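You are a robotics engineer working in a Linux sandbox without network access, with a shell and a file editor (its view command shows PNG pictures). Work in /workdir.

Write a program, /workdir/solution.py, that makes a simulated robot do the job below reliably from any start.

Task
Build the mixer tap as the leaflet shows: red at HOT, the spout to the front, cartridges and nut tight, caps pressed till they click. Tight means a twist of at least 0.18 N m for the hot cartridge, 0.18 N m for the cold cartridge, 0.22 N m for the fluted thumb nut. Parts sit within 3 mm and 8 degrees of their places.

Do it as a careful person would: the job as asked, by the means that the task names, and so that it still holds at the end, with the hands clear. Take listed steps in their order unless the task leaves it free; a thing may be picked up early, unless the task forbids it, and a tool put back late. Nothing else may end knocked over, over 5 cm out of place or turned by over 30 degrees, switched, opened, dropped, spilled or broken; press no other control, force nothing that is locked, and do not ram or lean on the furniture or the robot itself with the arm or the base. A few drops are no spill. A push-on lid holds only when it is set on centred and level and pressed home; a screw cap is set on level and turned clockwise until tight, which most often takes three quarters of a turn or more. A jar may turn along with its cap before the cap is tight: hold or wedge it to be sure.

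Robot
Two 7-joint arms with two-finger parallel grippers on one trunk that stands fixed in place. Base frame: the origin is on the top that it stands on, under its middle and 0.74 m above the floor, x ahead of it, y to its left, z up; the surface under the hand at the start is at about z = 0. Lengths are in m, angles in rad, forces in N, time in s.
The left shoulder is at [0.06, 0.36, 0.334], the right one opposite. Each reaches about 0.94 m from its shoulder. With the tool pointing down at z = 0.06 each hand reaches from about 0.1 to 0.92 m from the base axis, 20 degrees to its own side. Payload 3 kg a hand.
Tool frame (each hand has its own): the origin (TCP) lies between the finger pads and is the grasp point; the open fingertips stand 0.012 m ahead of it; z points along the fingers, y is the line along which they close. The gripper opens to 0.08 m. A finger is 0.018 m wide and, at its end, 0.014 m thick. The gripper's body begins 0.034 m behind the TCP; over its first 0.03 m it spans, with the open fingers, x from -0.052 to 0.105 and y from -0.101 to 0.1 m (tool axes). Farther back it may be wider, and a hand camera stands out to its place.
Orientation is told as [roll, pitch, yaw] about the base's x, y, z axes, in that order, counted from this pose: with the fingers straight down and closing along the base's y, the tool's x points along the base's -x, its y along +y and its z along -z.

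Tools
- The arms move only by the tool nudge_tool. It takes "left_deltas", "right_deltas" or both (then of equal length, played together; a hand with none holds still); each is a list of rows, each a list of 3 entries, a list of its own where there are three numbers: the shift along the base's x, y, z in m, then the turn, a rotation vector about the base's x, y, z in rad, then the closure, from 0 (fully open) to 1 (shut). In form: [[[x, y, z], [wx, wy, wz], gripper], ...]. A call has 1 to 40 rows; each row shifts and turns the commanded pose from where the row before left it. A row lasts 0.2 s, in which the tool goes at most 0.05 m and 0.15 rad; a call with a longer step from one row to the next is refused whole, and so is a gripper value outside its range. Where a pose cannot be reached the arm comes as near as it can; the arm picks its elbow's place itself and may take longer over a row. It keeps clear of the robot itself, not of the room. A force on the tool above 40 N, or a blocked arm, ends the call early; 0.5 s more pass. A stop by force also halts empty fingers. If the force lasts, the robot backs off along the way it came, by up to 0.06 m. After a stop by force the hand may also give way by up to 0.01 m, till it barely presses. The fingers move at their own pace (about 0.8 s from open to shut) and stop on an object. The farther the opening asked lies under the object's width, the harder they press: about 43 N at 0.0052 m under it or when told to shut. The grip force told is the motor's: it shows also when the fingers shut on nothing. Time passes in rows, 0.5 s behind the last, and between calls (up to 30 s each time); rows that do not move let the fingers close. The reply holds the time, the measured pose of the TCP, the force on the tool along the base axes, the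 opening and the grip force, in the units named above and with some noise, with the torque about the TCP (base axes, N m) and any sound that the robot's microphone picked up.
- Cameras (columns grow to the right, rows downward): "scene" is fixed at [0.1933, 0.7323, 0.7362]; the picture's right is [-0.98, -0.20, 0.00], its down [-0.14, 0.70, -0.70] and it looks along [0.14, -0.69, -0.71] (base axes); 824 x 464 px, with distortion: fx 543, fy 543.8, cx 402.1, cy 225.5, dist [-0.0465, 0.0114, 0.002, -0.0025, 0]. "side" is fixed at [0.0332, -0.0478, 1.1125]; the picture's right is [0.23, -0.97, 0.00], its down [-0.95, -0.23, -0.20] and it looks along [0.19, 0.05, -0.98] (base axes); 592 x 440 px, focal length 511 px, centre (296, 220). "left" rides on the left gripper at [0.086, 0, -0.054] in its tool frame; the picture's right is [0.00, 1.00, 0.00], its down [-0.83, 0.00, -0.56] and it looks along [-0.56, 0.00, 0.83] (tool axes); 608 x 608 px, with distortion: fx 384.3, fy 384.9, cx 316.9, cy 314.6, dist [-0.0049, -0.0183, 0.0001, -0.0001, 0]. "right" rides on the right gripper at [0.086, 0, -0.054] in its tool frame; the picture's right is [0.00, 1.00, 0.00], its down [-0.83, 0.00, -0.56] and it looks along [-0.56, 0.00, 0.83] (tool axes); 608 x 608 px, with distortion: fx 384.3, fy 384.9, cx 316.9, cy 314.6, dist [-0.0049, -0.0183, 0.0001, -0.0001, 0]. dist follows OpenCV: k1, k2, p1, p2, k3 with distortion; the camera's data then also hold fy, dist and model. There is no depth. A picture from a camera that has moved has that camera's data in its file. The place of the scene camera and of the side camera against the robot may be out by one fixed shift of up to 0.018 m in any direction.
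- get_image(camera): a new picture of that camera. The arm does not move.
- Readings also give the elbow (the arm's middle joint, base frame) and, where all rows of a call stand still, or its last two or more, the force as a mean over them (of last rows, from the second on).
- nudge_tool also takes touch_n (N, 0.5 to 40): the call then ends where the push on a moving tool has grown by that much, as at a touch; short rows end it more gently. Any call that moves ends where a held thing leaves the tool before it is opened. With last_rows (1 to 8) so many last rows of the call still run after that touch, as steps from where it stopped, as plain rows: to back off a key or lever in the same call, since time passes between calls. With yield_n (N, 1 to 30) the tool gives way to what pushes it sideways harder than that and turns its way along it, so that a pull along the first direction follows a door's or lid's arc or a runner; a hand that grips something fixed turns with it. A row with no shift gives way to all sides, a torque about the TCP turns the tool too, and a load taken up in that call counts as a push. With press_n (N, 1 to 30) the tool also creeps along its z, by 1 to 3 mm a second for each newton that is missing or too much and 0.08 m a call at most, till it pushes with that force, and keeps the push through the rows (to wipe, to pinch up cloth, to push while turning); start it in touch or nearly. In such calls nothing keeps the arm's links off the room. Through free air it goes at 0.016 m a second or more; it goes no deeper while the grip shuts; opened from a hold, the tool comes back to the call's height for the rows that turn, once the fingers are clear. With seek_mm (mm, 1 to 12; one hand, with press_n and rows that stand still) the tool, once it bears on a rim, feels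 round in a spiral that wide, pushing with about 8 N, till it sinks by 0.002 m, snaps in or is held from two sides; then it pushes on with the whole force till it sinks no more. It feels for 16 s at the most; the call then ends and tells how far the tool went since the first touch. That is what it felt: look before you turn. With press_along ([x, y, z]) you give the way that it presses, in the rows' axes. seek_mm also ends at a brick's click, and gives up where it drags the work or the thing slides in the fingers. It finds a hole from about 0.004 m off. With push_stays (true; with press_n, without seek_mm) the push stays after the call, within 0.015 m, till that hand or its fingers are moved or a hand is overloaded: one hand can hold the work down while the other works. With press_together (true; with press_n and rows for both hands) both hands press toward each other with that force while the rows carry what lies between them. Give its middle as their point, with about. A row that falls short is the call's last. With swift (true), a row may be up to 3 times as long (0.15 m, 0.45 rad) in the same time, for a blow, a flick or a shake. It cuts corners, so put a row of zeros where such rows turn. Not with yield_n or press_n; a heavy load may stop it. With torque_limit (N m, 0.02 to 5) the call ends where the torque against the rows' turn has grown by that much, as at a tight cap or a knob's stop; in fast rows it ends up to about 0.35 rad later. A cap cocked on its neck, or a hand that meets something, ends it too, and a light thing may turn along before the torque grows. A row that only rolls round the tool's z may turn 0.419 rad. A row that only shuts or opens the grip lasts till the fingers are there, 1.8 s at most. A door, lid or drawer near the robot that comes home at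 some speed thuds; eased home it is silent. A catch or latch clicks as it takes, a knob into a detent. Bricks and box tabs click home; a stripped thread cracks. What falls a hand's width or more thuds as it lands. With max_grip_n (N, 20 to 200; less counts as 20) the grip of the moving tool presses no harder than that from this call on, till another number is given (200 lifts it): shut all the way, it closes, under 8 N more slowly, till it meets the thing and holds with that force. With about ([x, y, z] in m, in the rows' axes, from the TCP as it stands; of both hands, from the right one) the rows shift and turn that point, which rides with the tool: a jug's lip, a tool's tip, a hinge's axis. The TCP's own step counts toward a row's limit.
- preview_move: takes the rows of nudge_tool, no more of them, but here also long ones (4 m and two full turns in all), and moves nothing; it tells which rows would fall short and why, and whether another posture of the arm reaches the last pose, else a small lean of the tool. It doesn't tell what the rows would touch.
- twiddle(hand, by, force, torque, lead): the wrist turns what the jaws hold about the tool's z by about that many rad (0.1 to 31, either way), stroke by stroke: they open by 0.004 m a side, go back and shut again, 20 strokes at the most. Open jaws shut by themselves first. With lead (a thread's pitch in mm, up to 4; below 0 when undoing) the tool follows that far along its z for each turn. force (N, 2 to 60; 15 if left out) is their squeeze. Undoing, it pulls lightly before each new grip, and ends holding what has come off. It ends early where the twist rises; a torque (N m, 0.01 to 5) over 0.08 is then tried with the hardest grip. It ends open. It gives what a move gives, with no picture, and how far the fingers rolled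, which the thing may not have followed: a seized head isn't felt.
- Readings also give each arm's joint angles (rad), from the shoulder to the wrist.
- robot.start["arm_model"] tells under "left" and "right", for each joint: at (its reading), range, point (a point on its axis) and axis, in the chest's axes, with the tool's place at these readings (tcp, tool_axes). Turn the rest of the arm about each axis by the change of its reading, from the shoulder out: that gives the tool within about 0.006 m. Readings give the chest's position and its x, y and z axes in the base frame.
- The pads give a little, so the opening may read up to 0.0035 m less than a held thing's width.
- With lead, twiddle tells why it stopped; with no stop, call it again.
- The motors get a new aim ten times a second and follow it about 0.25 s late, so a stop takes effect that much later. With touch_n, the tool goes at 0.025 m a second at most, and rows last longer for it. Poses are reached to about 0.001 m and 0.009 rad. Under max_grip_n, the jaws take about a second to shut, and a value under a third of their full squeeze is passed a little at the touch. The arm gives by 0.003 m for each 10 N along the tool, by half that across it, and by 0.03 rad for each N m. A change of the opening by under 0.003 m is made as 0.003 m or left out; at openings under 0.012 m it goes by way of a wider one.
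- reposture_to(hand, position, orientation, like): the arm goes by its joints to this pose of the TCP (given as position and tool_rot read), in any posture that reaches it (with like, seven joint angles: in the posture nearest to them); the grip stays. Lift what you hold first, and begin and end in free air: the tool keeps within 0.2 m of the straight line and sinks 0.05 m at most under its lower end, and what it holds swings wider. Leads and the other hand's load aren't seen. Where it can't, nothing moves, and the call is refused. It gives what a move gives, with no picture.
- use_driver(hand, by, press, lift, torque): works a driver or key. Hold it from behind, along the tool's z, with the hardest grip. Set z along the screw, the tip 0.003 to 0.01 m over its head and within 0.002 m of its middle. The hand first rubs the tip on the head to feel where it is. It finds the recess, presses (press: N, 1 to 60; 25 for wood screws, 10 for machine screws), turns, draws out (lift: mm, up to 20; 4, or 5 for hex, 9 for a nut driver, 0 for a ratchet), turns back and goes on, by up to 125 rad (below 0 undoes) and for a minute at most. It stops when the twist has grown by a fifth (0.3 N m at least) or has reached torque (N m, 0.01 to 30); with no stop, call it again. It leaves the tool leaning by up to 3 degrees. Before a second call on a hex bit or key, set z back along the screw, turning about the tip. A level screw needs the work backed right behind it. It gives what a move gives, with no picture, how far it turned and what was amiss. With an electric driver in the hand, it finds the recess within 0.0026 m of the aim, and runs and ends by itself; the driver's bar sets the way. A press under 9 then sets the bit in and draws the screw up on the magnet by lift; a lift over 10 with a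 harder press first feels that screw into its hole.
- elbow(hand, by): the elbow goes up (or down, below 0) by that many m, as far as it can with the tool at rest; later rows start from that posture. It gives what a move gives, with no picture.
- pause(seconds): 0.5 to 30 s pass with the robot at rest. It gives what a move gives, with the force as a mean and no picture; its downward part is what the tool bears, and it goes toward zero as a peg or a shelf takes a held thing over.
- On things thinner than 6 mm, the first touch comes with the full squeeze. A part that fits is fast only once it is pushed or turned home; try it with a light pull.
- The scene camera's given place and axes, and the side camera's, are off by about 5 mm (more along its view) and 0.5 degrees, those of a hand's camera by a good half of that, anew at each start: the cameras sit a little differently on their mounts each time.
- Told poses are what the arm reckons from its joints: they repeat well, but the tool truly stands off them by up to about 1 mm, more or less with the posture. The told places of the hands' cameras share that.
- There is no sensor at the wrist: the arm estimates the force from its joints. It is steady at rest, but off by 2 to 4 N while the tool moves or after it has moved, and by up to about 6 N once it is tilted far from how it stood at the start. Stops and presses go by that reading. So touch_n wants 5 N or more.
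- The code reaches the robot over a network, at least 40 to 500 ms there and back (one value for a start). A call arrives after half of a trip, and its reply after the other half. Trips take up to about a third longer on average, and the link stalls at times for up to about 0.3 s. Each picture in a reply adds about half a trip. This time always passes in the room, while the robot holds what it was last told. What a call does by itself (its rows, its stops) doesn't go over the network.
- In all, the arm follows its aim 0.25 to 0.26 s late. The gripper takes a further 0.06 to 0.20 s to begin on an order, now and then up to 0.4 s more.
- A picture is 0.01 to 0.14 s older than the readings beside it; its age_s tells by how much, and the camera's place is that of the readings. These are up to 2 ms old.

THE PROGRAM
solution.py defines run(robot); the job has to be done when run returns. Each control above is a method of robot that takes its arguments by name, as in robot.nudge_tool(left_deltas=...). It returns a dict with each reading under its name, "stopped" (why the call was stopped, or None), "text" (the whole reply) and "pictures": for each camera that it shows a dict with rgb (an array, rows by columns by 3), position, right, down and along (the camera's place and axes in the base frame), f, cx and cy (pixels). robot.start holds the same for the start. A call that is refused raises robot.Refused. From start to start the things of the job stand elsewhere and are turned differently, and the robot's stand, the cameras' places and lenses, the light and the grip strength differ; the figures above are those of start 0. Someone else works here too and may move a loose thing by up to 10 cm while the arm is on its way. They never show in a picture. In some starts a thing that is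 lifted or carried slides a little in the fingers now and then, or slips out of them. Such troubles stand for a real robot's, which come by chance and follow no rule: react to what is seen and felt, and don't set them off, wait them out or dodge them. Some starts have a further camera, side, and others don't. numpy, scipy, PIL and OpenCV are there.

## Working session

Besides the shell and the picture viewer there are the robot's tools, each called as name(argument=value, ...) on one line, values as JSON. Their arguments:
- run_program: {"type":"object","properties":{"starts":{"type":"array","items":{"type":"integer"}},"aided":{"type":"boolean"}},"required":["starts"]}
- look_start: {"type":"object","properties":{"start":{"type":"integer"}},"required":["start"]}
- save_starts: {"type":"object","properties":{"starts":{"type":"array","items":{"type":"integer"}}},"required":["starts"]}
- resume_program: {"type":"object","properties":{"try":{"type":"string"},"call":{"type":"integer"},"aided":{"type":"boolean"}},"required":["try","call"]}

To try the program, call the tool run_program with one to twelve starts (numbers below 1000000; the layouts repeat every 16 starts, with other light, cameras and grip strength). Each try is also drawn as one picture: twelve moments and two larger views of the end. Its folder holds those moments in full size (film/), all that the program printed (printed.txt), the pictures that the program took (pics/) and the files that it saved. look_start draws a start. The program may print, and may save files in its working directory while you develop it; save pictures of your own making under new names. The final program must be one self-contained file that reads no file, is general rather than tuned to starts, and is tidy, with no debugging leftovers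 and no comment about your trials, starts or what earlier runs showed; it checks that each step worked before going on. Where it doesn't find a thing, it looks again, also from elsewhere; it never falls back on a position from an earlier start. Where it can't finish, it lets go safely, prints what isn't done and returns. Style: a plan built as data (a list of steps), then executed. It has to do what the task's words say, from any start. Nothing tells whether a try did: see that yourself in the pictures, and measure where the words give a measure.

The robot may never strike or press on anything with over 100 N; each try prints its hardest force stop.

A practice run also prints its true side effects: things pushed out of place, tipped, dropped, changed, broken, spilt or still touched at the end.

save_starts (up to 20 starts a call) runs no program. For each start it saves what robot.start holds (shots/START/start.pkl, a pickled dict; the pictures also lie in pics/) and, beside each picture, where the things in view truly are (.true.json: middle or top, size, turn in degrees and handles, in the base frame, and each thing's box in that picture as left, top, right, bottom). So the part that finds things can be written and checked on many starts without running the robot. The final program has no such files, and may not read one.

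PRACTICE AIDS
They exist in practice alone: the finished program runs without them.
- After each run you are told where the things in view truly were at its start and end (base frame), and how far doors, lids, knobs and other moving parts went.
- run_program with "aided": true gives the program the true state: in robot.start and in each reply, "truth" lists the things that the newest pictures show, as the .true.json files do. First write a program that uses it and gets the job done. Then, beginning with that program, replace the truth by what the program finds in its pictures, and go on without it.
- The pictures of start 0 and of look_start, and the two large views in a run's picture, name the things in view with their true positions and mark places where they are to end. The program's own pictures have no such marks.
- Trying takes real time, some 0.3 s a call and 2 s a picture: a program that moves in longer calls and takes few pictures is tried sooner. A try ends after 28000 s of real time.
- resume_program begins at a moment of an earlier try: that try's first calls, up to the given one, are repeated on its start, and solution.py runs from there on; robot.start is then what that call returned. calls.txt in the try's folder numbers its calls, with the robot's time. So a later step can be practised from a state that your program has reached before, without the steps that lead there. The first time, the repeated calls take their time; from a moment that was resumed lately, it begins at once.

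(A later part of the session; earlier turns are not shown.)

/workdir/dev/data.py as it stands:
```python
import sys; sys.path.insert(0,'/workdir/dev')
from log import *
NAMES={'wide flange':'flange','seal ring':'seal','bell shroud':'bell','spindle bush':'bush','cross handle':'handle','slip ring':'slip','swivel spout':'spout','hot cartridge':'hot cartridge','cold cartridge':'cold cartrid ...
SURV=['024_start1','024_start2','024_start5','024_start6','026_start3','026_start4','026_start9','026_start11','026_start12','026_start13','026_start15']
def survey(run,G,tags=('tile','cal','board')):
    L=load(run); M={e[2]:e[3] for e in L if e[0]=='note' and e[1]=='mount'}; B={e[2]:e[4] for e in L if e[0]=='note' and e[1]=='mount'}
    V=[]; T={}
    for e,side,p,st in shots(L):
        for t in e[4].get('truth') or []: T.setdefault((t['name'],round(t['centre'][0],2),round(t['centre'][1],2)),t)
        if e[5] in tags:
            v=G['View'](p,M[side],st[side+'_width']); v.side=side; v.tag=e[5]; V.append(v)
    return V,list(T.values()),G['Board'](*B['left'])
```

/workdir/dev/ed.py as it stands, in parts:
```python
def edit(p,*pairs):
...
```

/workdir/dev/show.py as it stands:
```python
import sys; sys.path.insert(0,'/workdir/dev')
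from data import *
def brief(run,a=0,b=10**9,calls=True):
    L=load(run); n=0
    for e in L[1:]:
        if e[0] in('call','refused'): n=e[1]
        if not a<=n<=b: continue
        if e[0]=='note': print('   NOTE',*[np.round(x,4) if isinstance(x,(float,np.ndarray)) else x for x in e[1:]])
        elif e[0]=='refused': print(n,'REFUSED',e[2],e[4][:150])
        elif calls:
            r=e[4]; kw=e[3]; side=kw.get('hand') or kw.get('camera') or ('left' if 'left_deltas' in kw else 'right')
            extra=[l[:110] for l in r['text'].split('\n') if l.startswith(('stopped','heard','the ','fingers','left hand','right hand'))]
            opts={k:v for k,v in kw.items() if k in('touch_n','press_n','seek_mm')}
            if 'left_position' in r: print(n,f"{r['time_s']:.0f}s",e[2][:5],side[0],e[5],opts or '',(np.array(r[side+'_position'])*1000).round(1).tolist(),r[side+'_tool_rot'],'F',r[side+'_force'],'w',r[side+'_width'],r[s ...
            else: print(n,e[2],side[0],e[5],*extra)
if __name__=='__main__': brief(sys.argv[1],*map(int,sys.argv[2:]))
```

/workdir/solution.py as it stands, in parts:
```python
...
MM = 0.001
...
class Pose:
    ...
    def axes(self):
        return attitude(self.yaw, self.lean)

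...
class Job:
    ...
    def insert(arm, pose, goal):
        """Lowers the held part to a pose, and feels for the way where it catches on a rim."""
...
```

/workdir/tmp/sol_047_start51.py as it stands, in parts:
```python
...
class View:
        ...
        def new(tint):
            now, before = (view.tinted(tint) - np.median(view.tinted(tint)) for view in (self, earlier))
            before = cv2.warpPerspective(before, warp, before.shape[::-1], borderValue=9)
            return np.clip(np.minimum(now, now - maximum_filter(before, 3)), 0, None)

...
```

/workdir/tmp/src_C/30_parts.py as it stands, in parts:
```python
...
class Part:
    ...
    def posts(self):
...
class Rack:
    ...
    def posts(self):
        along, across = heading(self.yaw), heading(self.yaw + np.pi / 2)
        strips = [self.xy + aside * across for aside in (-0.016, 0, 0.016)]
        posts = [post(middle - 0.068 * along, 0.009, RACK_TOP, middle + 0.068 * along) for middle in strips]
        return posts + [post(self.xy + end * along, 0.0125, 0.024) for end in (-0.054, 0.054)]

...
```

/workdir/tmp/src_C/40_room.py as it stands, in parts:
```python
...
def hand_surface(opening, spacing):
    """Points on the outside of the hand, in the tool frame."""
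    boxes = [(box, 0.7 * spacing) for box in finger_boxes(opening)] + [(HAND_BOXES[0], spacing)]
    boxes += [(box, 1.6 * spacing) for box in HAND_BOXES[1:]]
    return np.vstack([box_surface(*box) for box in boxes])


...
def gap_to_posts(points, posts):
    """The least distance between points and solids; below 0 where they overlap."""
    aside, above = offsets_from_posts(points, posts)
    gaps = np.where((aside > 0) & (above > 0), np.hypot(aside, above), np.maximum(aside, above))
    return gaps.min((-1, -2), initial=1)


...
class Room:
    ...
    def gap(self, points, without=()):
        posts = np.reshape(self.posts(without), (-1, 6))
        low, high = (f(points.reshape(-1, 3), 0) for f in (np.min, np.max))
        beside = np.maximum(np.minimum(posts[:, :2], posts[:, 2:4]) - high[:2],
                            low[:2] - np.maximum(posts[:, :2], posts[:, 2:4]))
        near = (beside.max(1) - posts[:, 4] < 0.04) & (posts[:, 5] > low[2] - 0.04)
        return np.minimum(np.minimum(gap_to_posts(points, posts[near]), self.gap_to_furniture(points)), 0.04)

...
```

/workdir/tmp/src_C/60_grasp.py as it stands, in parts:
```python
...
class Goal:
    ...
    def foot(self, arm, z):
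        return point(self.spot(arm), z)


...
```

View /workdir/runs/070_start140/film.png

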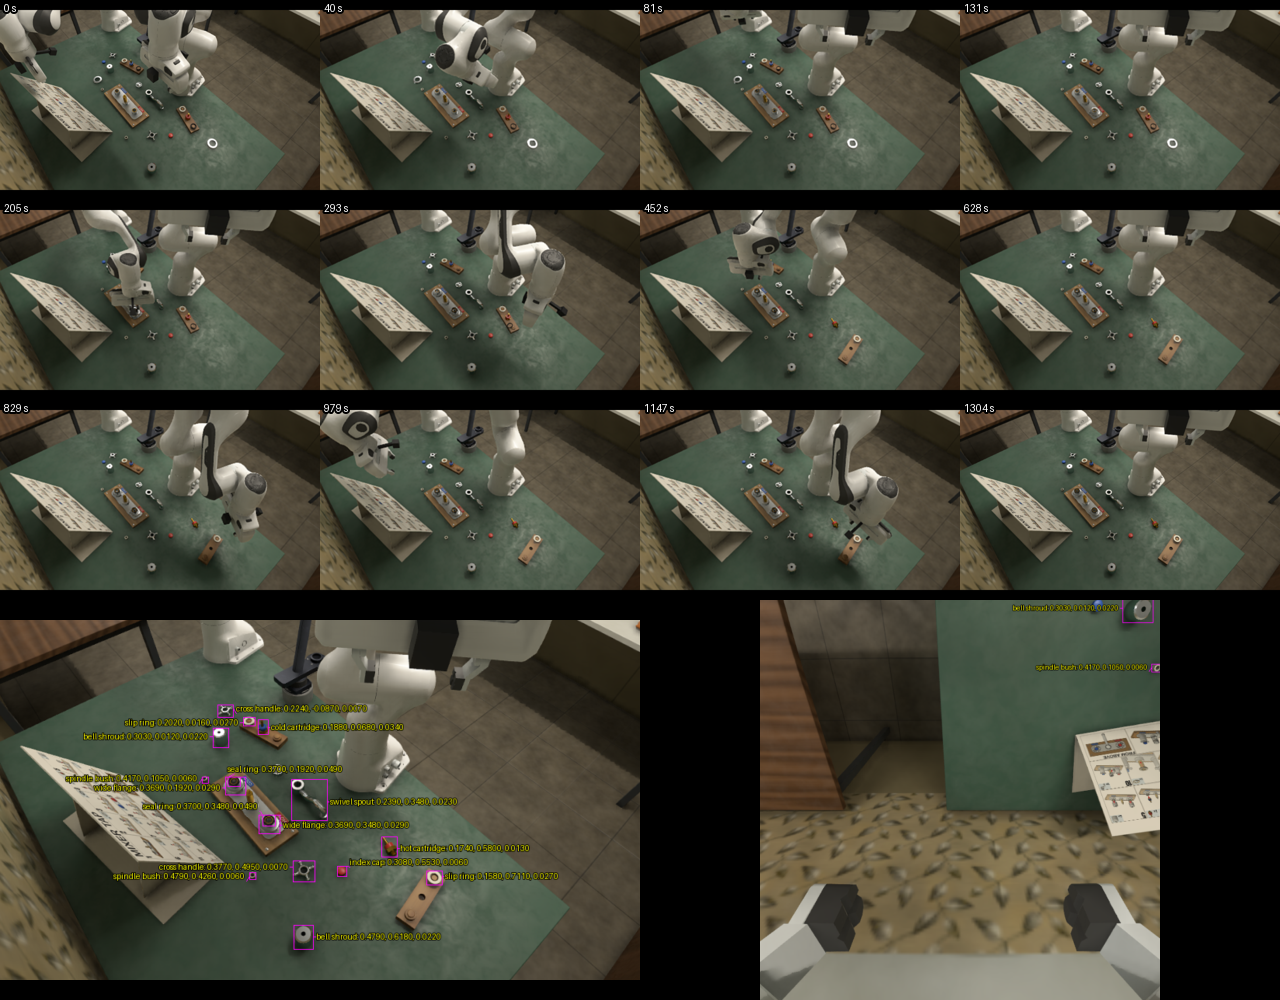

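```bash
cd /workdir && python dev/show.py 070_start140 120 186 | cut -c1-330; ls runs/070_start140/pics | grep png | sed -n '20,50p' | tr '\n' ' '
```

```text
120 preview_move l centred
121 268s nudge l centred {'touch_n': 8} [196.4, 592.1, 94.2] [0.002, 0.349, 1.047] F [0.9, 0.0, -1.2] w 0.0508 0.1
122 get_image l pre seal
   NOTE pre seal [0.197 0.592 0.024] 1.309 [0.196 0.593 0.024] 1.309 0.3747 0.9347
123 270s nudge l pre seal  [196.6, 592.4, 68.8] [0.002, 0.349, 1.047] F [1.0, 1.7, 0.6] w 0.0508 0.0
124 273s nudge l pre seal {'touch_n': 6} [196.8, 593.1, 39.4] [0.001, 0.348, 1.047] F [0.5, 0.9, 0.0] w 0.0508 0.0
125 275s nudge l pre seal  [196.7, 593.1, 39.5] [0.001, 0.348, 1.047] F [0.5, 1.0, -0.1] w 0.0284 17.9
126 preview_move l carry seal
127 278s nudge l carry seal  [219.8, 562.5, 51.3] [0.002, 0.349, 0.906] F [1.5, -0.9, 0.0] w 0.0017 0.0 stopped in row 5 (left hand): the held thing left the tool; the commanded pose is now the measured one
   NOTE trouble set the seal on the cold seat the seal slipped out of the left hand
   NOTE step set the seal on the cold seat
128 280s nudge l carry seal  [219.6, 561.6, 160.1] [0.0, 0.349, 0.906] F [0.0, 0.4, 0.2] w 0.0 7.0
129 282s repos l tile  [229.8, 576.0, 250.0] [0.0, 0.499, 0.906] F [1.2, 1.4, -0.6] w 0.0 7.2
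130 get_image l tile
131 286s repos l tile  [304.3, 523.3, 231.8] [0.0, 0.052, 2.703] F [0.3, 1.6, 1.2] w 0.0 7.0
132 get_image l tile
133 293s repos l tile  [185.3, 650.2, 231.9] [0.0, 0.049, -1.197] F [1.6, 2.3, 1.8] w 0.0 7.3
134 get_image l tile
135 302s repos l tile  [211.9, 586.2, 157.7] [0.002, 0.353, 0.979] F [0.6, 2.0, 1.5] w 0.0 6.9
136 get_image l tile
137 305s repos l tile  [193.6, 604.1, 155.4] [-0.002, 0.501, 2.087] F [1.1, 0.5, 1.3] w 0.0 7.5
138 get_image l tile
139 308s repos l tile  [235.2, 575.2, 154.7] [-0.002, 0.496, -0.124] F [1.1, 2.8, 0.7] w 0.0 6.3
140 get_image l tile
   NOTE new seal 1.0719 0.0 [0.206 0.579 0.024]
   NOTE sift seal 1.084 1.0719 [0.206 0.579 0.024] 38.01779 [0.205 0.581 0.022] [[ 0.815  0.381  0.437]
 [-0.18   0.883 -0.434]
 [-0.551  0.275  0.788]]
   NOTE plan seal left {'at': array([0.2  , 0.586, 0.031]), 'yaw': np.float64(2.3595084269815167), 'lean': np.float64(0.2)} 0.0375 3.4606 True
141 320s nudge l tile  [235.1, 575.2, 154.7] [0.0, 0.496, -0.118] F [1.1, 2.6, 0.7] w 0.038 0.1
142 323s repos l tile  [200.0, 585.7, 160.0] [-0.002, 0.201, 2.36] F [0.6, 1.1, 0.4] w 0.038 0.1
143 preview_move l tile
144 327s nudge l tile {'touch_n': 8} [200.0, 585.6, 86.1] [0.0, 0.201, 2.356] F [0.8, -0.4, 2.1] w 0.038 0.0
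145 329s nudge l tile  [200.1, 585.9, 61.8] [0.0, 0.201, 2.358] F [1.9, -0.1, 0.7] w 0.038 0.1
146 332s nudge l tile {'touch_n': 6} [199.6, 585.6, 30.3] [0.0, 0.201, 2.356] F [0.3, 1.0, 0.5] w 0.038 0.0
147 333s nudge l tile  [199.5, 585.7, 30.5] [0.0, 0.199, 2.358] F [0.3, 0.8, 0.7] w 0.0252 18.5
   NOTE high seal
148 336s nudge l carry seal  [199.9, 585.4, 86.3] [-0.003, 0.201, 2.358] F [0.9, 0.7, -1.6] w 0.0252 18.4
149 337s nudge l carry seal  [199.6, 586.1, 160.1] [0.003, 0.199, 2.36] F [0.9, 0.9, -0.8] w 0.0252 19.1
150 340s repos l carry seal  [263.1, 729.8, 160.0] [0.005, 0.403, 1.239] F [4.1, -0.1, -0.1] w 0.0252 17.9 heard: thud, thud
151 preview_move l carry seal
152 343s nudge l carry seal  [264.3, 730.5, 30.7] [0.0, 0.394, 1.236] F [-3.2, -7.8, 29.7] w 0.0255 18.7
153 344s nudge l insert seal {'touch_n': 6} [264.6, 730.9, 30.8] [0.0, 0.398, 1.239] F [0.6, -1.5, 6.5] w 0.0252 18.5 stopped in row 2 (left hand): the force on the tool changed by as much as was asked; the commanded pose now li
154 346s nudge l insert seal {'touch_n': 9} [264.6, 730.9, 30.8] [0.0, 0.398, 1.239] F [0.6, -1.5, 4.3] w 0.0252 18.2 stopped in row 3 (left hand): the force on the tool changed by as much as was asked; the commanded pose now li
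   NOTE in seal 0.0181 0.0039
155 348s nudge l insert seal  [264.8, 731.0, 30.9] [0.0, 0.398, 1.237] F [1.9, -0.6, 3.4] w 0.0368 0.1
156 349s nudge l insert seal  [264.1, 730.4, 55.9] [0.0, 0.398, 1.239] F [0.3, 0.1, 0.2] w 0.0371 0.0
157 350s nudge l insert seal  [264.0, 730.2, 71.7] [0.0, 0.398, 1.237] F [1.3, 0.7, -1.0] w 0.0371 0.0
158 352s nudge l insert seal  [264.0, 730.2, 159.7] [0.0, 0.396, 1.239] F [0.2, 0.9, 0.6] w 0.0371 0.1
159 354s repos l tile  [249.8, 701.6, 249.3] [0.001, 0.351, 1.061] F [1.1, 1.8, -0.5] w 0.0371 0.1
160 get_image l tile
161 358s repos l tile  [315.7, 704.0, 243.8] [0.003, 0.203, 2.866] F [0.6, 0.5, 0.4] w 0.0371 0.1
162 get_image l tile
163 364s repos l tile  [190.2, 782.8, 232.4] [0.0, 0.047, -0.74] F [1.5, 0.9, -0.5] w 0.0371 0.1
164 get_image l tile
165 373s repos l tile  [259.5, 656.2, 129.7] [0.004, 0.047, 0.977] F [1.5, 1.2, 2.2] w 0.0371 0.0
166 get_image l tile
167 377s repos l tile  [305.9, 671.2, 130.0] [0.002, 0.049, 2.777] F [-1.2, 0.0, 1.9] w 0.0371 0.1
168 get_image l tile
169 384s repos l tile  [255.5, 705.3, 129.5] [0.0, 0.049, -0.822] F [0.8, 1.5, 0.4] w 0.0371 0.1
170 get_image l tile
   NOTE new seal 0.9277 0.0 [0.277 0.683 0.003]
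   NOTE sift seal 1.1746 0.9277 [0.277 0.683 0.003] 0.0 [0.277 0.683 0.   ] [[ 0.48   0.877  0.   ]
 [-0.877  0.48   0.   ]
 [ 0.     0.     1.   ]]
   NOTE plan seal left {'at': array([0.277, 0.683, 0.014]), 'yaw': np.float64(-5.7819499850233615), 'lean': 0} 0.0504 0.0017 False
171 388s nudge l tile  [255.6, 705.3, 129.5] [0.0, 0.049, -0.821] F [0.7, 1.5, 0.3] w 0.0502 0.0
172 391s repos l tile  [277.1, 683.1, 160.3] [0.004, 0.002, 0.502] F [0.9, 2.5, 1.9] w 0.0502 0.0
173 preview_move l tile
174 396s nudge l tile {'touch_n': 8} [277.0, 683.1, 68.9] [0.004, 0.002, 0.501] F [-0.8, 0.3, 0.9] w 0.0502 0.1
175 get_image l pre seal
   NOTE pre seal [0.277 0.683 0.   ] -1.0696 [0.277 0.682 0.   ] -1.0696 0.3311 0.9438
176 398s nudge l pre seal  [277.0, 682.6, 44.1] [0.004, 0.002, 0.501] F [0.5, 1.1, 2.5] w 0.0502 0.1
177 400s nudge l pre seal {'touch_n': 6} [277.0, 683.1, 27.9] [0.005, 0.002, 0.502] F [1.4, 1.4, 1.8] w 0.0502 0.3 stopped in row 6 (left hand): the force on the tool changed by as much as was asked; the commanded pose now li
178 402s nudge l pre seal {'touch_n': 6} [276.9, 682.7, 27.9] [0.005, 0.002, 0.501] F [0.0, 0.6, 0.9] w 0.0502 0.0 stopped in row 3 (left hand): the force on the tool changed by as much as was asked; the commanded pose now li
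   NOTE trouble set the seal on the cold seat the hand met something on its way down to the seal
   NOTE step set the seal on the cold seat
179 403s nudge l pre seal  [276.7, 682.4, 68.2] [0.004, 0.002, 0.501] F [0.0, 0.7, 1.3] w 0.0502 0.0
180 405s nudge l pre seal  [276.4, 682.0, 159.9] [0.002, 0.002, 0.501] F [2.2, 0.7, -0.4] w 0.0502 0.1
181 407s repos l tile  [276.9, 696.8, 269.2] [0.002, 0.499, 1.576] F [1.4, -0.7, -2.7] w 0.0502 0.1
182 get_image l tile
183 410s repos l tile  [267.3, 677.6, 210.9] [0.0, 0.349, 0.375] F [1.1, 2.3, -0.3] w 0.0502 0.0
184 get_image l tile
   NOTE plan seal left {'at': array([0.275, 0.682, 0.014]), 'yaw': np.float64(-1.0471975511965976), 'lean': 0} 0.0504 0.0038 False
185 415s repos l tile  [275.8, 682.2, 159.8] [-0.002, 0.0, -1.047] F [2.1, 0.3, 0.3] w 0.0502 0.1
186 preview_move l tile
043_right.png 046_right.png 048_right.png 051_right.png 054_right.png 056_right.png 063_right.png 075_right.png 085_left.png 097_left.png 106_right.png 117_right.png 141_right.png 150_left.png 159_left.png 161_left.png 164_left.png 166_left.png 168_left.png 170_left.png 193_left.png 195_left.png 198_left.png 200_left.png 202_left.png 205_left.png 210_left.png 218_left.png 220_left.png 224_left.png 234_left.png 
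```

```bash
cd /workdir && cat src/60_grasp.py src/40_room.py
```

```text
# ---------------------------------------------------------------- choosing how to take and to set down

@dataclass(frozen=True)
class Hold:
    """How a part sits between the jaws."""
    kind: Kind
    foot: np.ndarray    # in the tool frame
    lean: float         # the lean of the tool at which the part is upright, or as nearly so as it can be set down
    twist: float        # the part's yaw less the tool's
    across: float       # its size between the jaws
    surface: np.ndarray  # points on it, in the tool frame
    loose: bool = False  # only good for putting it aside
    fallen: Fallen = None  # a part that is not held upright, in the tool frame

    @property
    def tilt(self):
        """What the part keeps of its tilt when it is set down."""
        return self.fallen.moved(0, attitude(0, self.lean)).tilt if self.fallen else 0.0

    def pose(self, foot, yaw):
        """The pose of the tool that has the part upright at this place with this yaw."""
        return Pose(foot - attitude(yaw - self.twist, self.lean) @ self.foot, yaw - self.twist, self.lean)

    def foot_at(self, tcp, axes):
        return tcp + axes @ self.foot

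    def openings(self):
        return [min(0.078, self.across + 2 * clear * MM) for clear in (10, 4)]

    def narrowest(self):
        width = min(self.across, (self.kind.squashed or self.kind.width) * MM)
        return min(0.6 * width, width - 4.3 * MM)

    def fits(self, width):
        """Whether the jaws are as far apart as they should be in this hold."""
        if self.loose:
            return self.narrowest() < width < self.across + 4 * MM
        kind = self.kind
        return (kind.squashed or kind.width) - 3 < width / MM < kind.width + (4.5 if kind.flats else 3)


def upright_holds(part, loose):
    """The ways to take an upright part, each as a cost, a pose and a hold; the least leaning first."""
    kind = part.kind
    by_spokes, between_spokes = kind.limbs > 1 and loose, kind.limbs > 1 and not loose
    count = 4 if kind.limbs and not loose else kind.flats or (12 if kind.limbs == 1 else 24)
    across = SPOKES_ACROSS if by_spokes else 2 * kind.radius * MM
    for lean in LEANS:
        sine, cosine = np.sin(lean), np.cos(lean)
        tips = max(kind.tips, 1.8 - part.foot[2] / MM)
        if kind.height < 6 and tips > kind.tips and 0 < lean < (np.inf if kind.squashed and not loose else 0.6):
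            continue  # slanting fingertips would ride up over so thin a ring, or push a soft one aside
        if between_spokes and lean:
            if lean < 0.5:
                continue  # the fingertips would wedge on a spoke; leaned farther, their corners fit between two
            tips = 5.5
        foot = -MM * np.array([max(0, 12 * sine - 9 * cosine), 0, tips + 12 * cosine + 9 * sine]) @ attitude(0, lean)
        for twist in (np.arange(count) + 0.5 * (kind.limbs and not by_spokes)) * 2 * np.pi / count:
            hold = Hold(kind, foot, lean, twist, across, kind.footprint(twist) @ attitude(0, lean) + foot, by_spokes)
            yield 2.5 * lean, hold.pose(part.foot, part.yaw), hold


def contact_points(part, jaws):
    """For each jaw, as they close along this line, the points at which it meets a part; and the size between them."""
    kind = part.kind
    points = np.vstack([MM * (radius * circle(48) + z * UP) for radius, low, high in (kind.drum, *kind.brass)
                        for z in np.linspace(low, high, 8)]) @ part.axes.T + part.foot
    along = points @ jaws
    contacts = [points[abs(along - end) < 0.5 * MM] for end in (along.min(), along.max())]
    return contacts, SPOKES_ACROSS if kind.limbs > 1 else max(np.ptp(along), bool(kind.hole) * kind.height * MM)


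def set_down(part, pose, across, righting):
    """The hold in which a fallen part, taken at this pose, comes nearest to upright on the table."""
    held = part.moved(-pose.at @ pose.axes, pose.axes.T)
    surface, axes = held.foot + part.kind.hull() @ held.axes.T, held.axes
    hand = hand_surface(0.06, 0.022)
    best, on_edge = None, 5 * MM * (part.kind.height > part.kind.radius)  # how far it may fall onto its edge
    for lean in [pose.lean] + righting * list(np.arange(STEEP_LEANS[0], STEEP_LEANS[-1] + 0.01, 0.05)):
        turned = attitude(0, lean)
        lowest = (surface @ turned[2]).min()
        tilt = np.arccos(np.clip(turned[2] @ axes[:, 2], -1, 1))
        fall = MM + lowest - (hand @ turned[2]).min()  # what it falls when the hand is as low as it goes
        if best is None or (tilt < best.tilt - 0.04 and fall < (on_edge if tilt > 1.2 else 3 * MM)):
            foot = point(turned @ held.middle, lowest) @ turned
            best = Hold(part.kind, foot, lean, bearing(turned @ axes[:, 0]), across, surface, True, held)
    return best


def fallen_grasp(part, room, yaw, lean):
    """The best place for the jaws on a fallen part at one attitude: its cost, the pose and the size between them."""
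    axes = attitude(yaw, lean)
    contacts, across = contact_points(part, axes[:, 1])
    hand = hand_surface(round(min(0.078, across + 0.008), 3), 0.012) @ axes.T
    places = part.middle + grid(span(0.024, 1.5 * MM), [0], span(0.024, 1.5 * MM)) @ axes.T
    sides = (np.moveaxis((side - places[:, None]) @ axes, -1, 0) for side in contacts)
    covered = np.min([np.mean((abs(x) < 8 * MM) & (abs(z - MM) < 10 * MM), 1) for x, _, z in sides], 0)
    if not covered.any():
        return None
    costs = 2 * (1 - covered / covered.max()) + 20 * norm(places - part.middle - 3 * MM * part.axes[:, 2], axis=1)
    possible = (covered > 0.25 * covered.max()) & (places[:, 2] + hand[:, 2].min() > 1.2 * MM)
    order = np.flatnonzero(possible)[np.argsort(costs[possible])]
    for some in np.split(order, range(12, len(order), 12)) if len(order) else ():
        gaps = room.gap(hand + places[some, None])
        if gaps.max() > MM:
            costs = costs[some] + np.where(gaps > MM, np.clip(1 - gaps / (4 * MM), 0, 1), np.inf)
            return costs.min(), Pose(places[some[costs.argmin()]], yaw, lean), across
    return None


def fallen_holds(part, room, righting):
    """The ways to take a fallen part, the best first: so that leaning the hand rights it, or else anyhow."""
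    steps = np.arange(0, 24, (3 if np.sin(part.tilt) < 0.2 else 12) if righting else 1)
    attitudes = grid(bearing(part.axes[:, 2]) + steps * np.pi / 12, STEEP_LEANS if righting else LEANS)
    gripped = part.nozzle() if righting and part.kind.nozzle and part.tilt > 0.8 else part
    most_tilt = 1.73 if part.tilt > 2 else part.kind.steady  # from upside down it takes two turns
    found = []
    for cost, pose, across in filter(None, (fallen_grasp(gripped, room, *some) for some in attitudes)):
        hold = set_down(part, pose, across, righting)
        if not righting or hold.tilt < most_tilt:
            cost += 8 * max(0, hold.tilt - 0.05) if righting else 20 + 50 * across
            found.append((cost + 0.5 * abs(pose.lean) + 0.3 * abs(hold.lean), pose, hold))
    return sorted(found, key=lambda entry: entry[0])


def passed_round(part):
    """What the open jaws need not be checked against, since they pass round it."""
    return [] if part.kind.limbs or isinstance(part, Fallen) else [part]


@dataclass(frozen=True)
class Approach:
    """A way down to a pose: the arm, the pose, the place in free air from which it comes, and the jaws' opening."""
    arm: Arm
    pose: Pose
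    gate: Pose
    opening: float
    joints: np.ndarray
    cost: float


def approach(arm, pose, openings, without=(), above=0.0):
    """The way straight down to a pose from at least that far above it, or None where there is none."""
    if hand_at(pose, openings[0])[:, 2].min() < 0.8 * MM:
        return None
    for penalty, opening in enumerate(openings):
        gap = arm.room.gap(hand_at(pose, opening), without)
        if gap > 3 * MM:
            break
    joints, strain = arm.posture(pose) if gap > 0.8 * MM else (None, 0)
    if joints is None:
        return None
    resting = arm.other.resting_joints()
    robot_gap = arm.gaps(joints, resting)[1]
    if robot_gap < -0.01 or arm.gap_of_wrist(joints) < 0:
        return None
    for out, behind in ((0, arm), (0.04, arm), (0.04, arm.other), (0.08, arm), (0.08, arm.other)):
        outward = point(out * heading(behind.bearing_to(pose.at)), 0)
        gate = pose.level(max(TRAVEL_HEIGHT, pose.at[2] + above)).moved(outward)
        high, high_strain = arm.posture(gate)
        if high is not None and abs(high - joints).max() < 1 and min(arm.gaps(high, resting)) > 0.018:
            tight = np.clip(1 - gap / 0.006, 0, 1) + 3 * np.clip(1 - robot_gap / 0.03, 0, 2)
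            cost = (strain + high_strain) / 2 + tight + 0.3 * penalty + 10 * out
            return Approach(arm, pose, gate, opening, joints, cost)
    return None


@dataclass(frozen=True)
class Goal:
    """Where a part is to go. Heights are those of its foot."""
    spot: Callable      # its place on the table or the board, as a given arm finds it
    entry: float        # the top of what it has to pass over
    caught: float       # the highest at which it may be let go
    home: float
    yaws: np.ndarray
    push: float = 0     # the force that it needs to stay

    def foot(self, arm, z):
        return point(self.spot(arm), z)


def cheapest(approaches, extra):
    """The approach with the least cost, with an extra cost added to each; or None."""
    return min(filter(None, approaches), key=lambda way: way.cost + extra(way), default=None)


def delivery(arm, hold, goal, refused):
    """The best way to bring a held part to its goal, as low as the hand can go; or None."""
    for z in np.linspace(goal.home, goal.caught - 0.7 * MM, 4):
        poses = [hold.pose(goal.foot(arm, z), yaw) for yaw in goal.yaws]
        best = cheapest((approach(arm, pose, hold.openings()[1:], above=goal.entry + 0.025 - z)
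                         for pose in poses if not like_any(arm, pose, refused)),
                        lambda way: 0.1 * abs(way.joints[6] - arm.read('joint angles')[6]))
        if best:
            return replace(best, cost=best.cost + 0.3 * (z - goal.home) / (goal.caught - goal.home))
    return None


def like_any(arm, pose, refused):
    return any(old.arm is arm and norm(old.pose.at - pose.at) < 0.02 and abs(old.pose.lean - pose.lean) < 0.1
               and abs(wrap(old.pose.yaw - pose.yaw)) < 0.4 for old in refused)


def righting_test(arms, hold):
    """A function that tells whether a held part, laid down at a place with a yaw, stands there or can be righted."""
    if hold.tilt < hold.kind.steady:
        return lambda foot, yaw: True
    room = arms[0].room
    origin = point(room.board.xy - [0.15, 0], 0)
    laid = hold.pose(origin, 0)
    part = hold.fallen.moved(laid.at, laid.axes)
    holds = fallen_holds(part, replace(room, board=None, parts=[part], racks=[], fitted={}), True)[:3]

    def test(foot, yaw):
        there = ((Pose(foot + turn(UP, yaw) @ (pose.at - origin), pose.yaw + yaw, pose.lean), again)
                 for _, pose, again in holds)
        ways = (approach(arm, pose, again.openings()) for pose, again in there for arm in arms)
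        return any(way and way.cost < 1.5 for way in ways)
    return test


def choose_grasp(arms, part, goal, refused):
    """The best approach and hold by which a part can be taken and, if there is a goal, brought to it."""
    @lru_cache(None)
    def delivery_cost(arm, lean, twist):
        found = delivery(arm, replace(hold, lean=lean, twist=twist), goal, refused)
        return found.cost if found else np.inf

    best, least = (None, None), np.inf
    period = part.kind.limbs and 2 * np.pi / part.kind.limbs
    if isinstance(part, Fallen):
        holds = (entry for righting in (True, False) for entry in fallen_holds(part, arms[0].room, righting))
    else:
        holds = upright_holds(part, loose=goal is None)
    for own_cost, pose, hold in takewhile(lambda entry: entry[0] < least, holds):
        for switching, arm in enumerate(arms):
            cost = own_cost + 0.4 * switching
            if cost < least and not like_any(arm, pose, refused):
                found = approach(arm, pose, hold.openings(), passed_round(part))
                if found and cost + found.cost < least:
                    twist = round(wrap(hold.twist, period), 3) if period else 0
                    cost += found.cost + (delivery_cost(arm, hold.lean, twist) if goal else 0)
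                    if cost < least:
                        best, least = (found, hold), cost
    return best


# ---------------------------------------------------------------- keeping clear

def finger_boxes(opening):
    """Boxes (x, x, y, y, z, z in the tool frame) that enclose the two fingers."""
    sections = ((9, 14, -10, 12), (11, 24, -20, -10), (12, 34, -34, -20))
    return [(-half * MM, half * MM, *sorted((side * opening / 2, side * (opening / 2 + thick * MM))),
             back * MM, front * MM) for side in (1, -1) for half, thick, back, front in sections]


HAND_BOXES = MM * np.array([
    (-21, 21, -101, 101, -50, -34), (-30, 30, -101, 101, -100, -48), (-52, -20, -30, 30, -110, -44),
    (70, 106, -25, 25, -95, -38), (20, 80, -12, 12, -110, -60), (-46, 46, -46, 46, -165, -100)])


def box_surface(box, spacing):
    lines = [np.linspace(low, high, int(np.ceil((high - low) / spacing)) + 1) for low, high in np.reshape(box, (3, 2))]
    points = grid(*lines)
    return points[np.any((points == points[0]) | (points == points[-1]), 1)]


@lru_cache(None)
def hand_surface(opening, spacing):
    """Points on the outside of the hand, in the tool frame."""
    boxes = [(box, 0.7 * spacing) for box in finger_boxes(opening)] + [(HAND_BOXES[0], spacing)]
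    boxes += [(box, 1.6 * spacing) for box in HAND_BOXES[1:]]
    return np.vstack([box_surface(*box) for box in boxes])


def hand_at(pose, opening):
    return hand_surface(round(opening, 3), 6 * MM) @ pose.axes.T + pose.at


def post(xy, radius, top, end=None):
    """An upright solid on the table, round or drawn out to a second point, as one row of numbers."""
    return [*xy[:2], *(xy if end is None else end)[:2], radius, top]


def offsets_from_posts(points, posts):
    """How far points (..., n, 3) lie beside and above each of some solids (m, 6)."""
    posts = np.reshape(posts, (-1, 6))
    way = posts[:, 2:4] - posts[:, :2]
    dx, dy = points[..., :1] - posts[:, 0], points[..., 1:2] - posts[:, 1]
    share = np.clip((dx * way[:, 0] + dy * way[:, 1]) / (np.sum(way ** 2, 1) + 1e-12), 0, 1)
    return np.hypot(dx - share * way[:, 0], dy - share * way[:, 1]) - posts[:, 4], points[..., 2:] - posts[:, 5]


def gap_to_posts(points, posts):
    """The least distance between points and solids; below 0 where they overlap."""
    aside, above = offsets_from_posts(points, posts)
    gaps = np.where((aside > 0) & (above > 0), np.hypot(aside, above), np.maximum(aside, above))
    return gaps.min((-1, -2), initial=1)


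def trunk_posts(shoulders):
    """The parts of the robot that stand fixed on the table: the pole, its mount and the arms' feet."""
    posts = [post((-0.01, 0), 0.035, 2.0), post((-0.04, 0), 0.05, 0.1, (0.002, 0))]
    for x, y, _ in shoulders:
        posts += [post((x, y), 0.075, 0.3), post((x, y), 0.09, 0.125), post((x, y), 0.1, 0.07, (x - 0.1, y))]
    return posts


@dataclass
class Room:
    """What is known of the table and of everything on it."""
    sides: tuple
    leaflet: np.ndarray
    shoulders: list = field(default_factory=list)
    board: Board = None
    parts: list = field(default_factory=list)
    racks: list = field(default_factory=list)
    fitted: dict = field(default_factory=dict)
    mirages: list = field(default_factory=list)
    doubtful: list = field(default_factory=list)
    lost_near: np.ndarray = None
    fell_near: np.ndarray = None

    def settle_round(self, board):
        self.board = board
        self.sides = (min(board.xy[1] - 0.7, -0.5), max(board.xy[1] + 0.7, 0.5))
        self.leaflet = board.xy + [[0.13, -0.6], [0.13, 0.6]]

    def posts(self, without=()):
        things = self.parts + self.racks + list(self.fitted.values()) + [self.board] * bool(self.board)
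        return [solid for thing in things if thing not in without for solid in thing.posts()]

    def discounted(self, views, kind, share):
        """Views in which to look for a part of this kind: known things count by that share, its like not at all."""
        things = self.parts + list(self.fitted.values())
        ends = self.board.place(np.multiply(LABEL_AT, [[[1, 1, 1]], [[1, -1, 1]]]) + [[0, -0.018, 0], [0, 0.018, 0]])
        labels = [post(start, LABEL_HALF[0] + MM, LABEL_AT[2], end) for start, end in ends]
        chrome = [solid for solid in self.board.posts() if solid[5] > LABEL_AT[2]]
        known = labels + chrome + [solid for thing in things + self.mirages for solid in thing.posts()]
        like = [solid for thing in things if thing.kind is kind for solid in thing.posts()]
        return [view.veiled(known, share).veiled(like, 0) for view in views]

    def gap_to_furniture(self, points):
        """The least distance of points from the walls and from the leaflet on its stand."""
        x, y, z = np.moveaxis(points, -1, 0)
        walls = np.minimum(np.minimum(y - self.sides[0], self.sides[1] - y), 0.83 - x)
        length = norm(self.leaflet[1] - self.leaflet[0])
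        way = (self.leaflet[1] - self.leaflet[0]) / length
        dx, dy = np.moveaxis(points[..., :2] - self.leaflet[0], -1, 0)
        along, before = dx * way[0] + dy * way[1], dy * way[0] - dx * way[1]
        face = (before - 0.004) * np.sin(LEAFLET_SLOPE) + z * np.cos(LEAFLET_SLOPE)
        beside = np.maximum(-along, along - length) - 0.01
        return np.minimum(walls, np.maximum(np.maximum(face, beside), z - LEAFLET_TOP)).min(-1)

    def gap(self, points, without=()):
        posts = np.reshape(self.posts(without), (-1, 6))
        low, high = (f(points.reshape(-1, 3), 0) for f in (np.min, np.max))
        beside = np.maximum(np.minimum(posts[:, :2], posts[:, 2:4]) - high[:2],
                            low[:2] - np.maximum(posts[:, :2], posts[:, 2:4]))
        near = (beside.max(1) - posts[:, 4] < 0.04) & (posts[:, 5] > low[2] - 0.04)
        return np.minimum(np.minimum(gap_to_posts(points, posts[near]), self.gap_to_furniture(points)), 0.04)

    def heights_over(self, points, margin):
        """For sets of points (k, n, 3), how far each set is above the table and the things within a margin of it."""
        posts = np.array(self.posts())
        near = offsets_from_posts(points.mean(1), posts)[0] < 0.18
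        offsets = (offsets_from_posts(some, posts[which]) for some, which in zip(points, near))
        return np.minimum([above[aside < margin].min(initial=1) for aside, above in offsets], points[..., 2].min(1))

    def gaps_on_table(self, area):
        """For each place in an area, how far it is from the furniture and from the robot."""
        rows, trunk = area.points(0.0)[..., None, :], trunk_posts(self.shoulders)
        return self.gap_to_furniture(rows), np.array([gap_to_posts(row, trunk) for row in rows])

    def open_table(self, area):
        """Where in an area the bare table lies, off the board, the leaflet and the robot."""
        on_board = abs((area.xy - self.board.xy) @ turn(UP, self.board.yaw)[:2, :2]) < BOARD_HALF
        to_furniture, to_robot = self.gaps_on_table(area)
        return ~on_board.all(-1) & (to_furniture > 0) & (to_robot > -0.01) & (area.xy[..., 0] > -0.03)

    def take_stock(self, views, area, wanted):
        """Adds the wanted parts that the views show in an area, and finds the racks there anew."""
        coarse = Area(area.xy.mean((0, 1)), np.ptp(area.xy, (0, 1)) / 2, 3 * MM)
        racks = find_racks(views, coarse, self.open_table(coarse))
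        racks += [old for old in self.racks if all(norm(old.xy - new.xy) > 0.12 for new in racks)]
        self.racks = racks
        allowed, found = self.open_table(area), []
        for kind in (kind for kind in wanted if len(self.of_kind(kind)) < wanted[kind]):
            found += candidates(views, area, kind, 0.0, allowed)
            if kind.racked:
                found += [part for part in candidates(views, area, kind, kind.racked * MM, allowed)
                          if any(rack.holds(part.foot) for rack in racks)]
        for part in sorted(found, key=self.likelihood, reverse=True):
            taken = any(norm((part.foot - other.foot)[:2]) < (part.kind.radius + other.kind.radius - 5) * MM
                        for other in self.parts + [seen for seen in self.mirages if seen.kind is part.kind])
            if self.likelihood(part) > 0.72 and not taken and len(self.of_kind(part.kind)) < wanted[part.kind]:
                part.yaw += sum(rack.yaw for rack in racks if rack.holds(part.foot))
                self.parts.append(part)

    def likelihood(self, part):
        """A find's score, weighed by where it lies and by how much of the part was checked."""
        if part.foot[2] > 0:
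            return part.score + 0.15
        on_rack = gap_to_posts(part.foot[None], [solid for rack in self.racks for solid in rack.posts()]) < 0
        if on_rack or gap_to_posts(part.foot[None], trunk_posts(self.shoulders)) < 0.01:
            return 0.0
        return part.score + 0.12 * bool(part.kind.limbs) - 0.1 * bool(part.kind.racked)

    def of_kind(self, kind):
        return [part for part in self.parts if part.kind is kind]
```

```bash
cd /workdir && grep -n "class Rack" -A32 src/30_parts.py; grep -n "def find_racks" -A32 src/30_parts.py; python dev/notes.py 070_start146 | cut -c1-160 | sed -n 1,60p
```

```text
135:class Rack:
136-    xy: np.ndarray
137-    yaw: float
138-
139-    def posts(self):
140-        along, across = heading(self.yaw), heading(self.yaw + np.pi / 2)
141-        strips = [self.xy + aside * across for aside in (-0.016, 0, 0.016)]
142-        posts = [post(middle - 0.068 * along, 0.009, RACK_TOP, middle + 0.068 * along) for middle in strips]
143-        return posts + [post(self.xy + end * along, 0.0125, 0.024) for end in (-0.054, 0.054)]
144-
145-    def holds(self, xy):
146-        return min(norm(self.xy + place * heading(self.yaw) - xy[:2]) for place in (-0.054, 0, 0.054)) < 0.012
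147-
148-
149-# ---------------------------------------------------------------- finding things
150-
151-def steepness(view, points):
152-    """The weight of a view at these points: the more, the more steeply it looks down on them."""
153-    rays = points - view.origin.astype(points.dtype)
154-    return (rays[..., 2] ** 2 / np.sum(rays ** 2, -1)) ** 3
155-
156-
157-def contrast(kind, on, off):
158-    """How well points on a part stand out from points off it, from -1 to 1."""
159-    return np.clip((on - off) / (0.3 if kind.tint is red else 0.15), -1, 1)
160-
161-
162-def face_map(views, area, kind, foot):
163-    """For each place in the area, how much it looks like this kind's face."""
164-    z, (rows, columns) = foot + kind.face * MM, area.xy.shape[:2]
165-    margin = int(np.max(kind.bands) * MM / area.step) + 1
166-    ways = heading(np.arange(16) * np.pi / 8 + 0.1) * MM / area.step
167-    total = weight = np.zeros((rows, columns), np.float32)
233:def find_racks(views, area, allowed):
234-    """The wooden racks, as oblongs of brown."""
235-    wood = np.where(allowed, np.clip(blend(views, area, RACK_TOP, brown) / 0.1, 0, 1), 0).astype(np.float32)
236-    offsets = span(0.09, area.step)
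237-    yaws = np.arange(0, np.pi, np.pi / 60)
238-    scores = []
239-    for yaw in yaws:
240-        along, across = abs(grid(offsets, offsets) @ heading(np.array([yaw, yaw + np.pi / 2])).T).T
241-        inside, near = (along < 0.075) & (across < 0.024), (along < 0.085) & (across < 0.034)
242-        edge = inside & ((along > 0.07) | (across > 0.015))
243-        kernel = edge / edge.sum() - (near & ~inside) / (near & ~inside).sum()
244-        scores.append(cv2.filter2D(wood, -1, kernel.reshape(len(offsets), -1)))
245-    best = np.argmax(scores, 0).astype(np.float32)
246-    return [Rack(xy, yaws[int(round(float(area.value_at(best, xy))))])
247-            for score, xy in area.peaks(np.max(scores, 0), 0.09, 2) if score > 0.55]
248-
249-
250-def find_leaflet(views, board):
251-    """The two ends of the foot of the leaflet, which stands behind the board; None where it doesn't show."""
252-    area = Area(board.xy + [0.25, 0], (0.17, 0.55), 2 * MM)
253-    paleness = blend(views, area, 0.0, lambda tones: tones[..., 0] + pale(tones))
254-    paper = (paleness > np.median(paleness[:40]) + 0.6).astype(np.uint8)
255-    paper = cv2.morphologyEx(paper, cv2.MORPH_CLOSE, np.ones((5, 5)))
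256-    count, labels, stats, _ = cv2.connectedComponentsWithStats(paper)
257-    if count < 2 or stats[1:, cv2.CC_STAT_AREA].max() < 3000:
258-        return None
259-    paper = labels == 1 + stats[1:, cv2.CC_STAT_AREA].argmax()
260-    columns = np.flatnonzero(paper.any(0))
261-    x, y = area.xy[paper.argmax(0)[columns], columns].T
262-    half = len(x) // 3
263-    slope = np.median((x[half:] - x[:-half]) / (y[half:] - y[:-half]))
264-    offset = np.median(x - slope * y)
265-    on_foot = y[x - slope * y - offset < 0.008]
45 plan flange right [486, 98, 14] yaw -4.2 lean 0 
56 in flange 24.3/24.0
61 plan flange left [43, -158, 17] yaw -6.0 lean 0.8 
63 TROUBLE the left arm finds no clear way
63 plan flange left [44, -157, 16] yaw -6.0 lean 0.92 
63 TROUBLE the left arm finds no clear way
63 plan flange right [44, -157, 16] yaw -5.8 lean 0.92 
74 in flange 23.8/24.0
79 plan seal right [150, 222, 38] yaw -0.3 lean 0.2 
82 TROUBLE the right arm cannot reach down there
82 plan seal right [154, 224, 39] yaw 0.3 lean 0.92 
85 TROUBLE the right arm cannot reach down there
85 plan seal right [150, 222, 39] yaw -1.6 lean 0.35 
87 TROUBLE the right arm cannot reach down there
87 plan seal right [150, 222, 39] yaw -0.8 lean 0.5 
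89 TROUBLE the right arm cannot reach down there
89 plan seal right [152, 223, 39] yaw 0.3 lean 0.8 
92 TROUBLE the right arm cannot reach down there
92 plan seal left [154, 224, 39] yaw 0.3 lean 0.92 
96 TROUBLE the left arm cannot reach down there
96 plan seal left [152, 223, 39] yaw 0.3 lean 0.8 
98 TROUBLE the left arm cannot reach down there
98 plan seal left [360, -319, 37] yaw -4.1 lean 0 
109 in seal 46.4/46.0
120 pinch 0.0291
130 pinch 0.0291
135 plan seal right [150, 222, 38] yaw -0.3 lean 0.2 
139 TROUBLE the right arm cannot reach down there
139 plan seal right [150, 222, 39] yaw -1.6 lean 0.35 
142 TROUBLE the right arm cannot reach down there
142 plan seal right [154, 224, 39] yaw 0.3 lean 0.92 
144 TROUBLE the right arm cannot reach down there
144 plan seal right [150, 222, 39] yaw -0.8 lean 0.5 
147 TROUBLE the right arm cannot reach down there
147 plan seal right [152, 223, 39] yaw 0.3 lean 0.8 
150 TROUBLE the right arm cannot reach down there
150 plan seal left [154, 224, 39] yaw 0.3 lean 0.92 
154 TROUBLE the left arm cannot reach down there
154 plan seal left [152, 223, 39] yaw 0.3 lean 0.8 
156 TROUBLE the left arm cannot reach down there
167 in hot cartridge 0.3/0.0
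175 plan seal left [151, 220, 39] yaw -1.0 lean 0.8 
186 in seal 45.9/46.0
197 pinch 0.0291
207 pinch 0.0291
212 plan hot cartridge left [348, 446, 28] yaw 0.0 lean 0.2 
224 in hot cartridge 45.6/45.0
254 gauge hot cartridge 0.0007000000000000062
254 plan cold cartridge right [354, -372, 32] yaw 1.4 lean 0 
260 pre cold cartridge [354, -372, 6] [350, -371, 6] face 0.91 
263 TROUBLE the hand met something on its way down to the cold cartridge
269 plan cold cartridge right [349, -371, 34] yaw -0.7 lean 0.2 
279 in cold cartridge 45.7/45.0
309 gauge cold cartridge 0.0007000000000000062
309 plan bell left [384, 191, 41] yaw -1.6 lean 0 
320 in bell 35.1/34.0
325 plan bell left [515, 23, 41] yaw 0.0 lean 0 
336 in bell 34.0/34.0
341 plan bush left [433, 365, 14] yaw -5.2 lean 0 
352 in bush 76.7/77.0
```

View /workdir/runs/070_start140/pics/168_left.png

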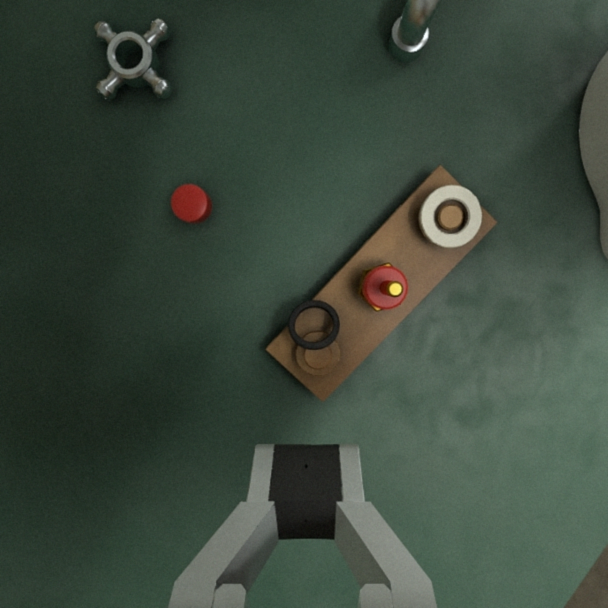

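```bash
cd /workdir && python - <<'EOF'
import sys,re; sys.path.insert(0,'dev')
from ed import edit
edit('40_room.py',("norm(old.xy - new.xy) > 0.12","norm(old.xy - new.xy) > 0.25"),
('''    def discounted(self, views, kind, share):''','''    def gap_to_racks(self, points):
        return gap_to_posts(points, [solid for rack in self.racks for solid in rack.posts()])

    def discounted(self, views, kind, share):'''),
('''        on_rack = gap_to_posts(part.foot[None], [solid for rack in self.racks for solid in rack.posts()]) < 0
        if on_rack or gap_to_posts(''','''        if self.gap_to_racks(part.foot[None]) < 0 or gap_to_posts('''))
edit('60_grasp.py',
('''    hand = hand_surface(round(min(0.078, across + 0.008), 3), 0.012) @ axes.T
''','''    openings = min(0.078, across + 0.008), min(across - 4 * MM, part.kind.squashed * MM or across)
    hand, shut = (hand_surface(round(opening, 3), 0.012) @ axes.T for opening in openings)
'''),
('''        gaps = room.gap(hand + places[some, None])
''','''        lifts_rack = room.gap_to_racks(shut + places[some, None]) < 0
        gaps = np.where(lifts_rack, 0, room.gap(hand + places[some, None]))
'''))
EOF
grep -n "squashed" src/30_parts.py; sed -n '122,130p' runs/070_start140/calls.txt; bash dev/mk.sh; cat dev/resume.py >> solution.py; echo "resume(5,[219,562,51],8,'070_start140')" >> solution.py; python -c "import solution; print([str(s) for s in solution.PLAN])"
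```

```text
26:    squashed: float = 0  # what the jaws read on a soft ring with nothing inside it
98:         tips=0.5, width=28.6, racked=24, hole=11.6, squashed=13.5, grip=20),
122 268.7 s get_image
123 270.2 s nudge_tool
124 272.9 s nudge_tool
125 274.8 s nudge_tool
126 275.9 s preview_move
127 277.8 s nudge_tool
128 280.0 s nudge_tool
129 281.7 s reposture_to
130 282.3 s get_image
2679 solution.py
['find the board and the parts', 'set the seal on the cold seat', 'centre the seal on the cold seat', 'set the hot cartridge on the hot seat']
```

resume_program(try="070_start140", call=128)

```text
start 140: the program ran to its end; ended at 581 s after 137 calls; force stops 0; side effects: none; picture: runs/071_start140/film.png
truly, at the start (base frame, m): wide flange middle [0.182, 0.711, 0.005], turned 38.0 degrees; seal ring middle [0.197, 0.593, 0.027], turned -104.0 degrees; bell shroud middle [0.479, 0.618, 0.022], turned 31.0 degrees; spindle bush middle [0.479, 0.426, 0.006], turned -64.0 degrees; cross handle middle [0.377, 0.495, 0.007], turned -106.0 degrees; slip ring middle [0.17, 0.489, 0.027], turned -104.0 degrees; wide flange middle [0.4, 0.025, 0.005], turned -94.0 degrees; seal ring middle [0.174, 0.12, 0.027], turned -75.0 degrees; bell shroud middle [0.303, 0.012, 0.022], turned 165.0 degrees; spindle bush middle [0.417, 0.105, 0.006], turned -148.0 degrees; cross handle middle [0.224, -0.087, 0.007], turned 179.0 degrees; slip ring middle [0.202, 0.016, 0.027], turned -75.0 degrees; swivel spout middle [0.239, 0.348, 0.023], turned 179.0 degrees; hot cartridge middle [0.183, 0.541, 0.034], turned -104.0 degrees; index cap middle [0.308, 0.553, 0.006], turned -78.0 degrees; cold cartridge middle [0.188, 0.068, 0.034], turned -75.0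 degrees
truly, at the end (base frame, m): wide flange middle [0.369, 0.192, 0.029], turned -82.0 degrees; seal ring middle [0.37, 0.192, 0.049], turned 93.0 degrees; bell shroud middle [0.479, 0.618, 0.022], turned 31.0 degrees; spindle bush middle [0.479, 0.426, 0.006], turned -64.0 degrees; cross handle middle [0.377, 0.495, 0.007], turned -106.0 degrees; slip ring middle [0.171, 0.491, 0.027], turned -104.0 degrees; wide flange middle [0.369, 0.348, 0.029], turned -89.0 degrees; seal ring middle [0.37, 0.348, 0.049], turned 99.0 degrees; bell shroud middle [0.303, 0.012, 0.022], turned 165.0 degrees; spindle bush middle [0.417, 0.105, 0.006], turned -148.0 degrees; cross handle middle [0.224, -0.087, 0.007], turned 179.0 degrees; slip ring middle [0.202, 0.016, 0.027], turned -75.0 degrees; swivel spout middle [0.239, 0.348, 0.023], turned 179.0 degrees; hot cartridge middle [0.37, 0.348, 0.074], turned -160.0 degrees; index cap middle [0.308, 0.553, 0.006], turned -78.0 degrees; cold cartridge middle [0.188, 0.068, 0.034], turned -75.0 degrees
8 old views
The tap is built.
real 227 cpu 32
```

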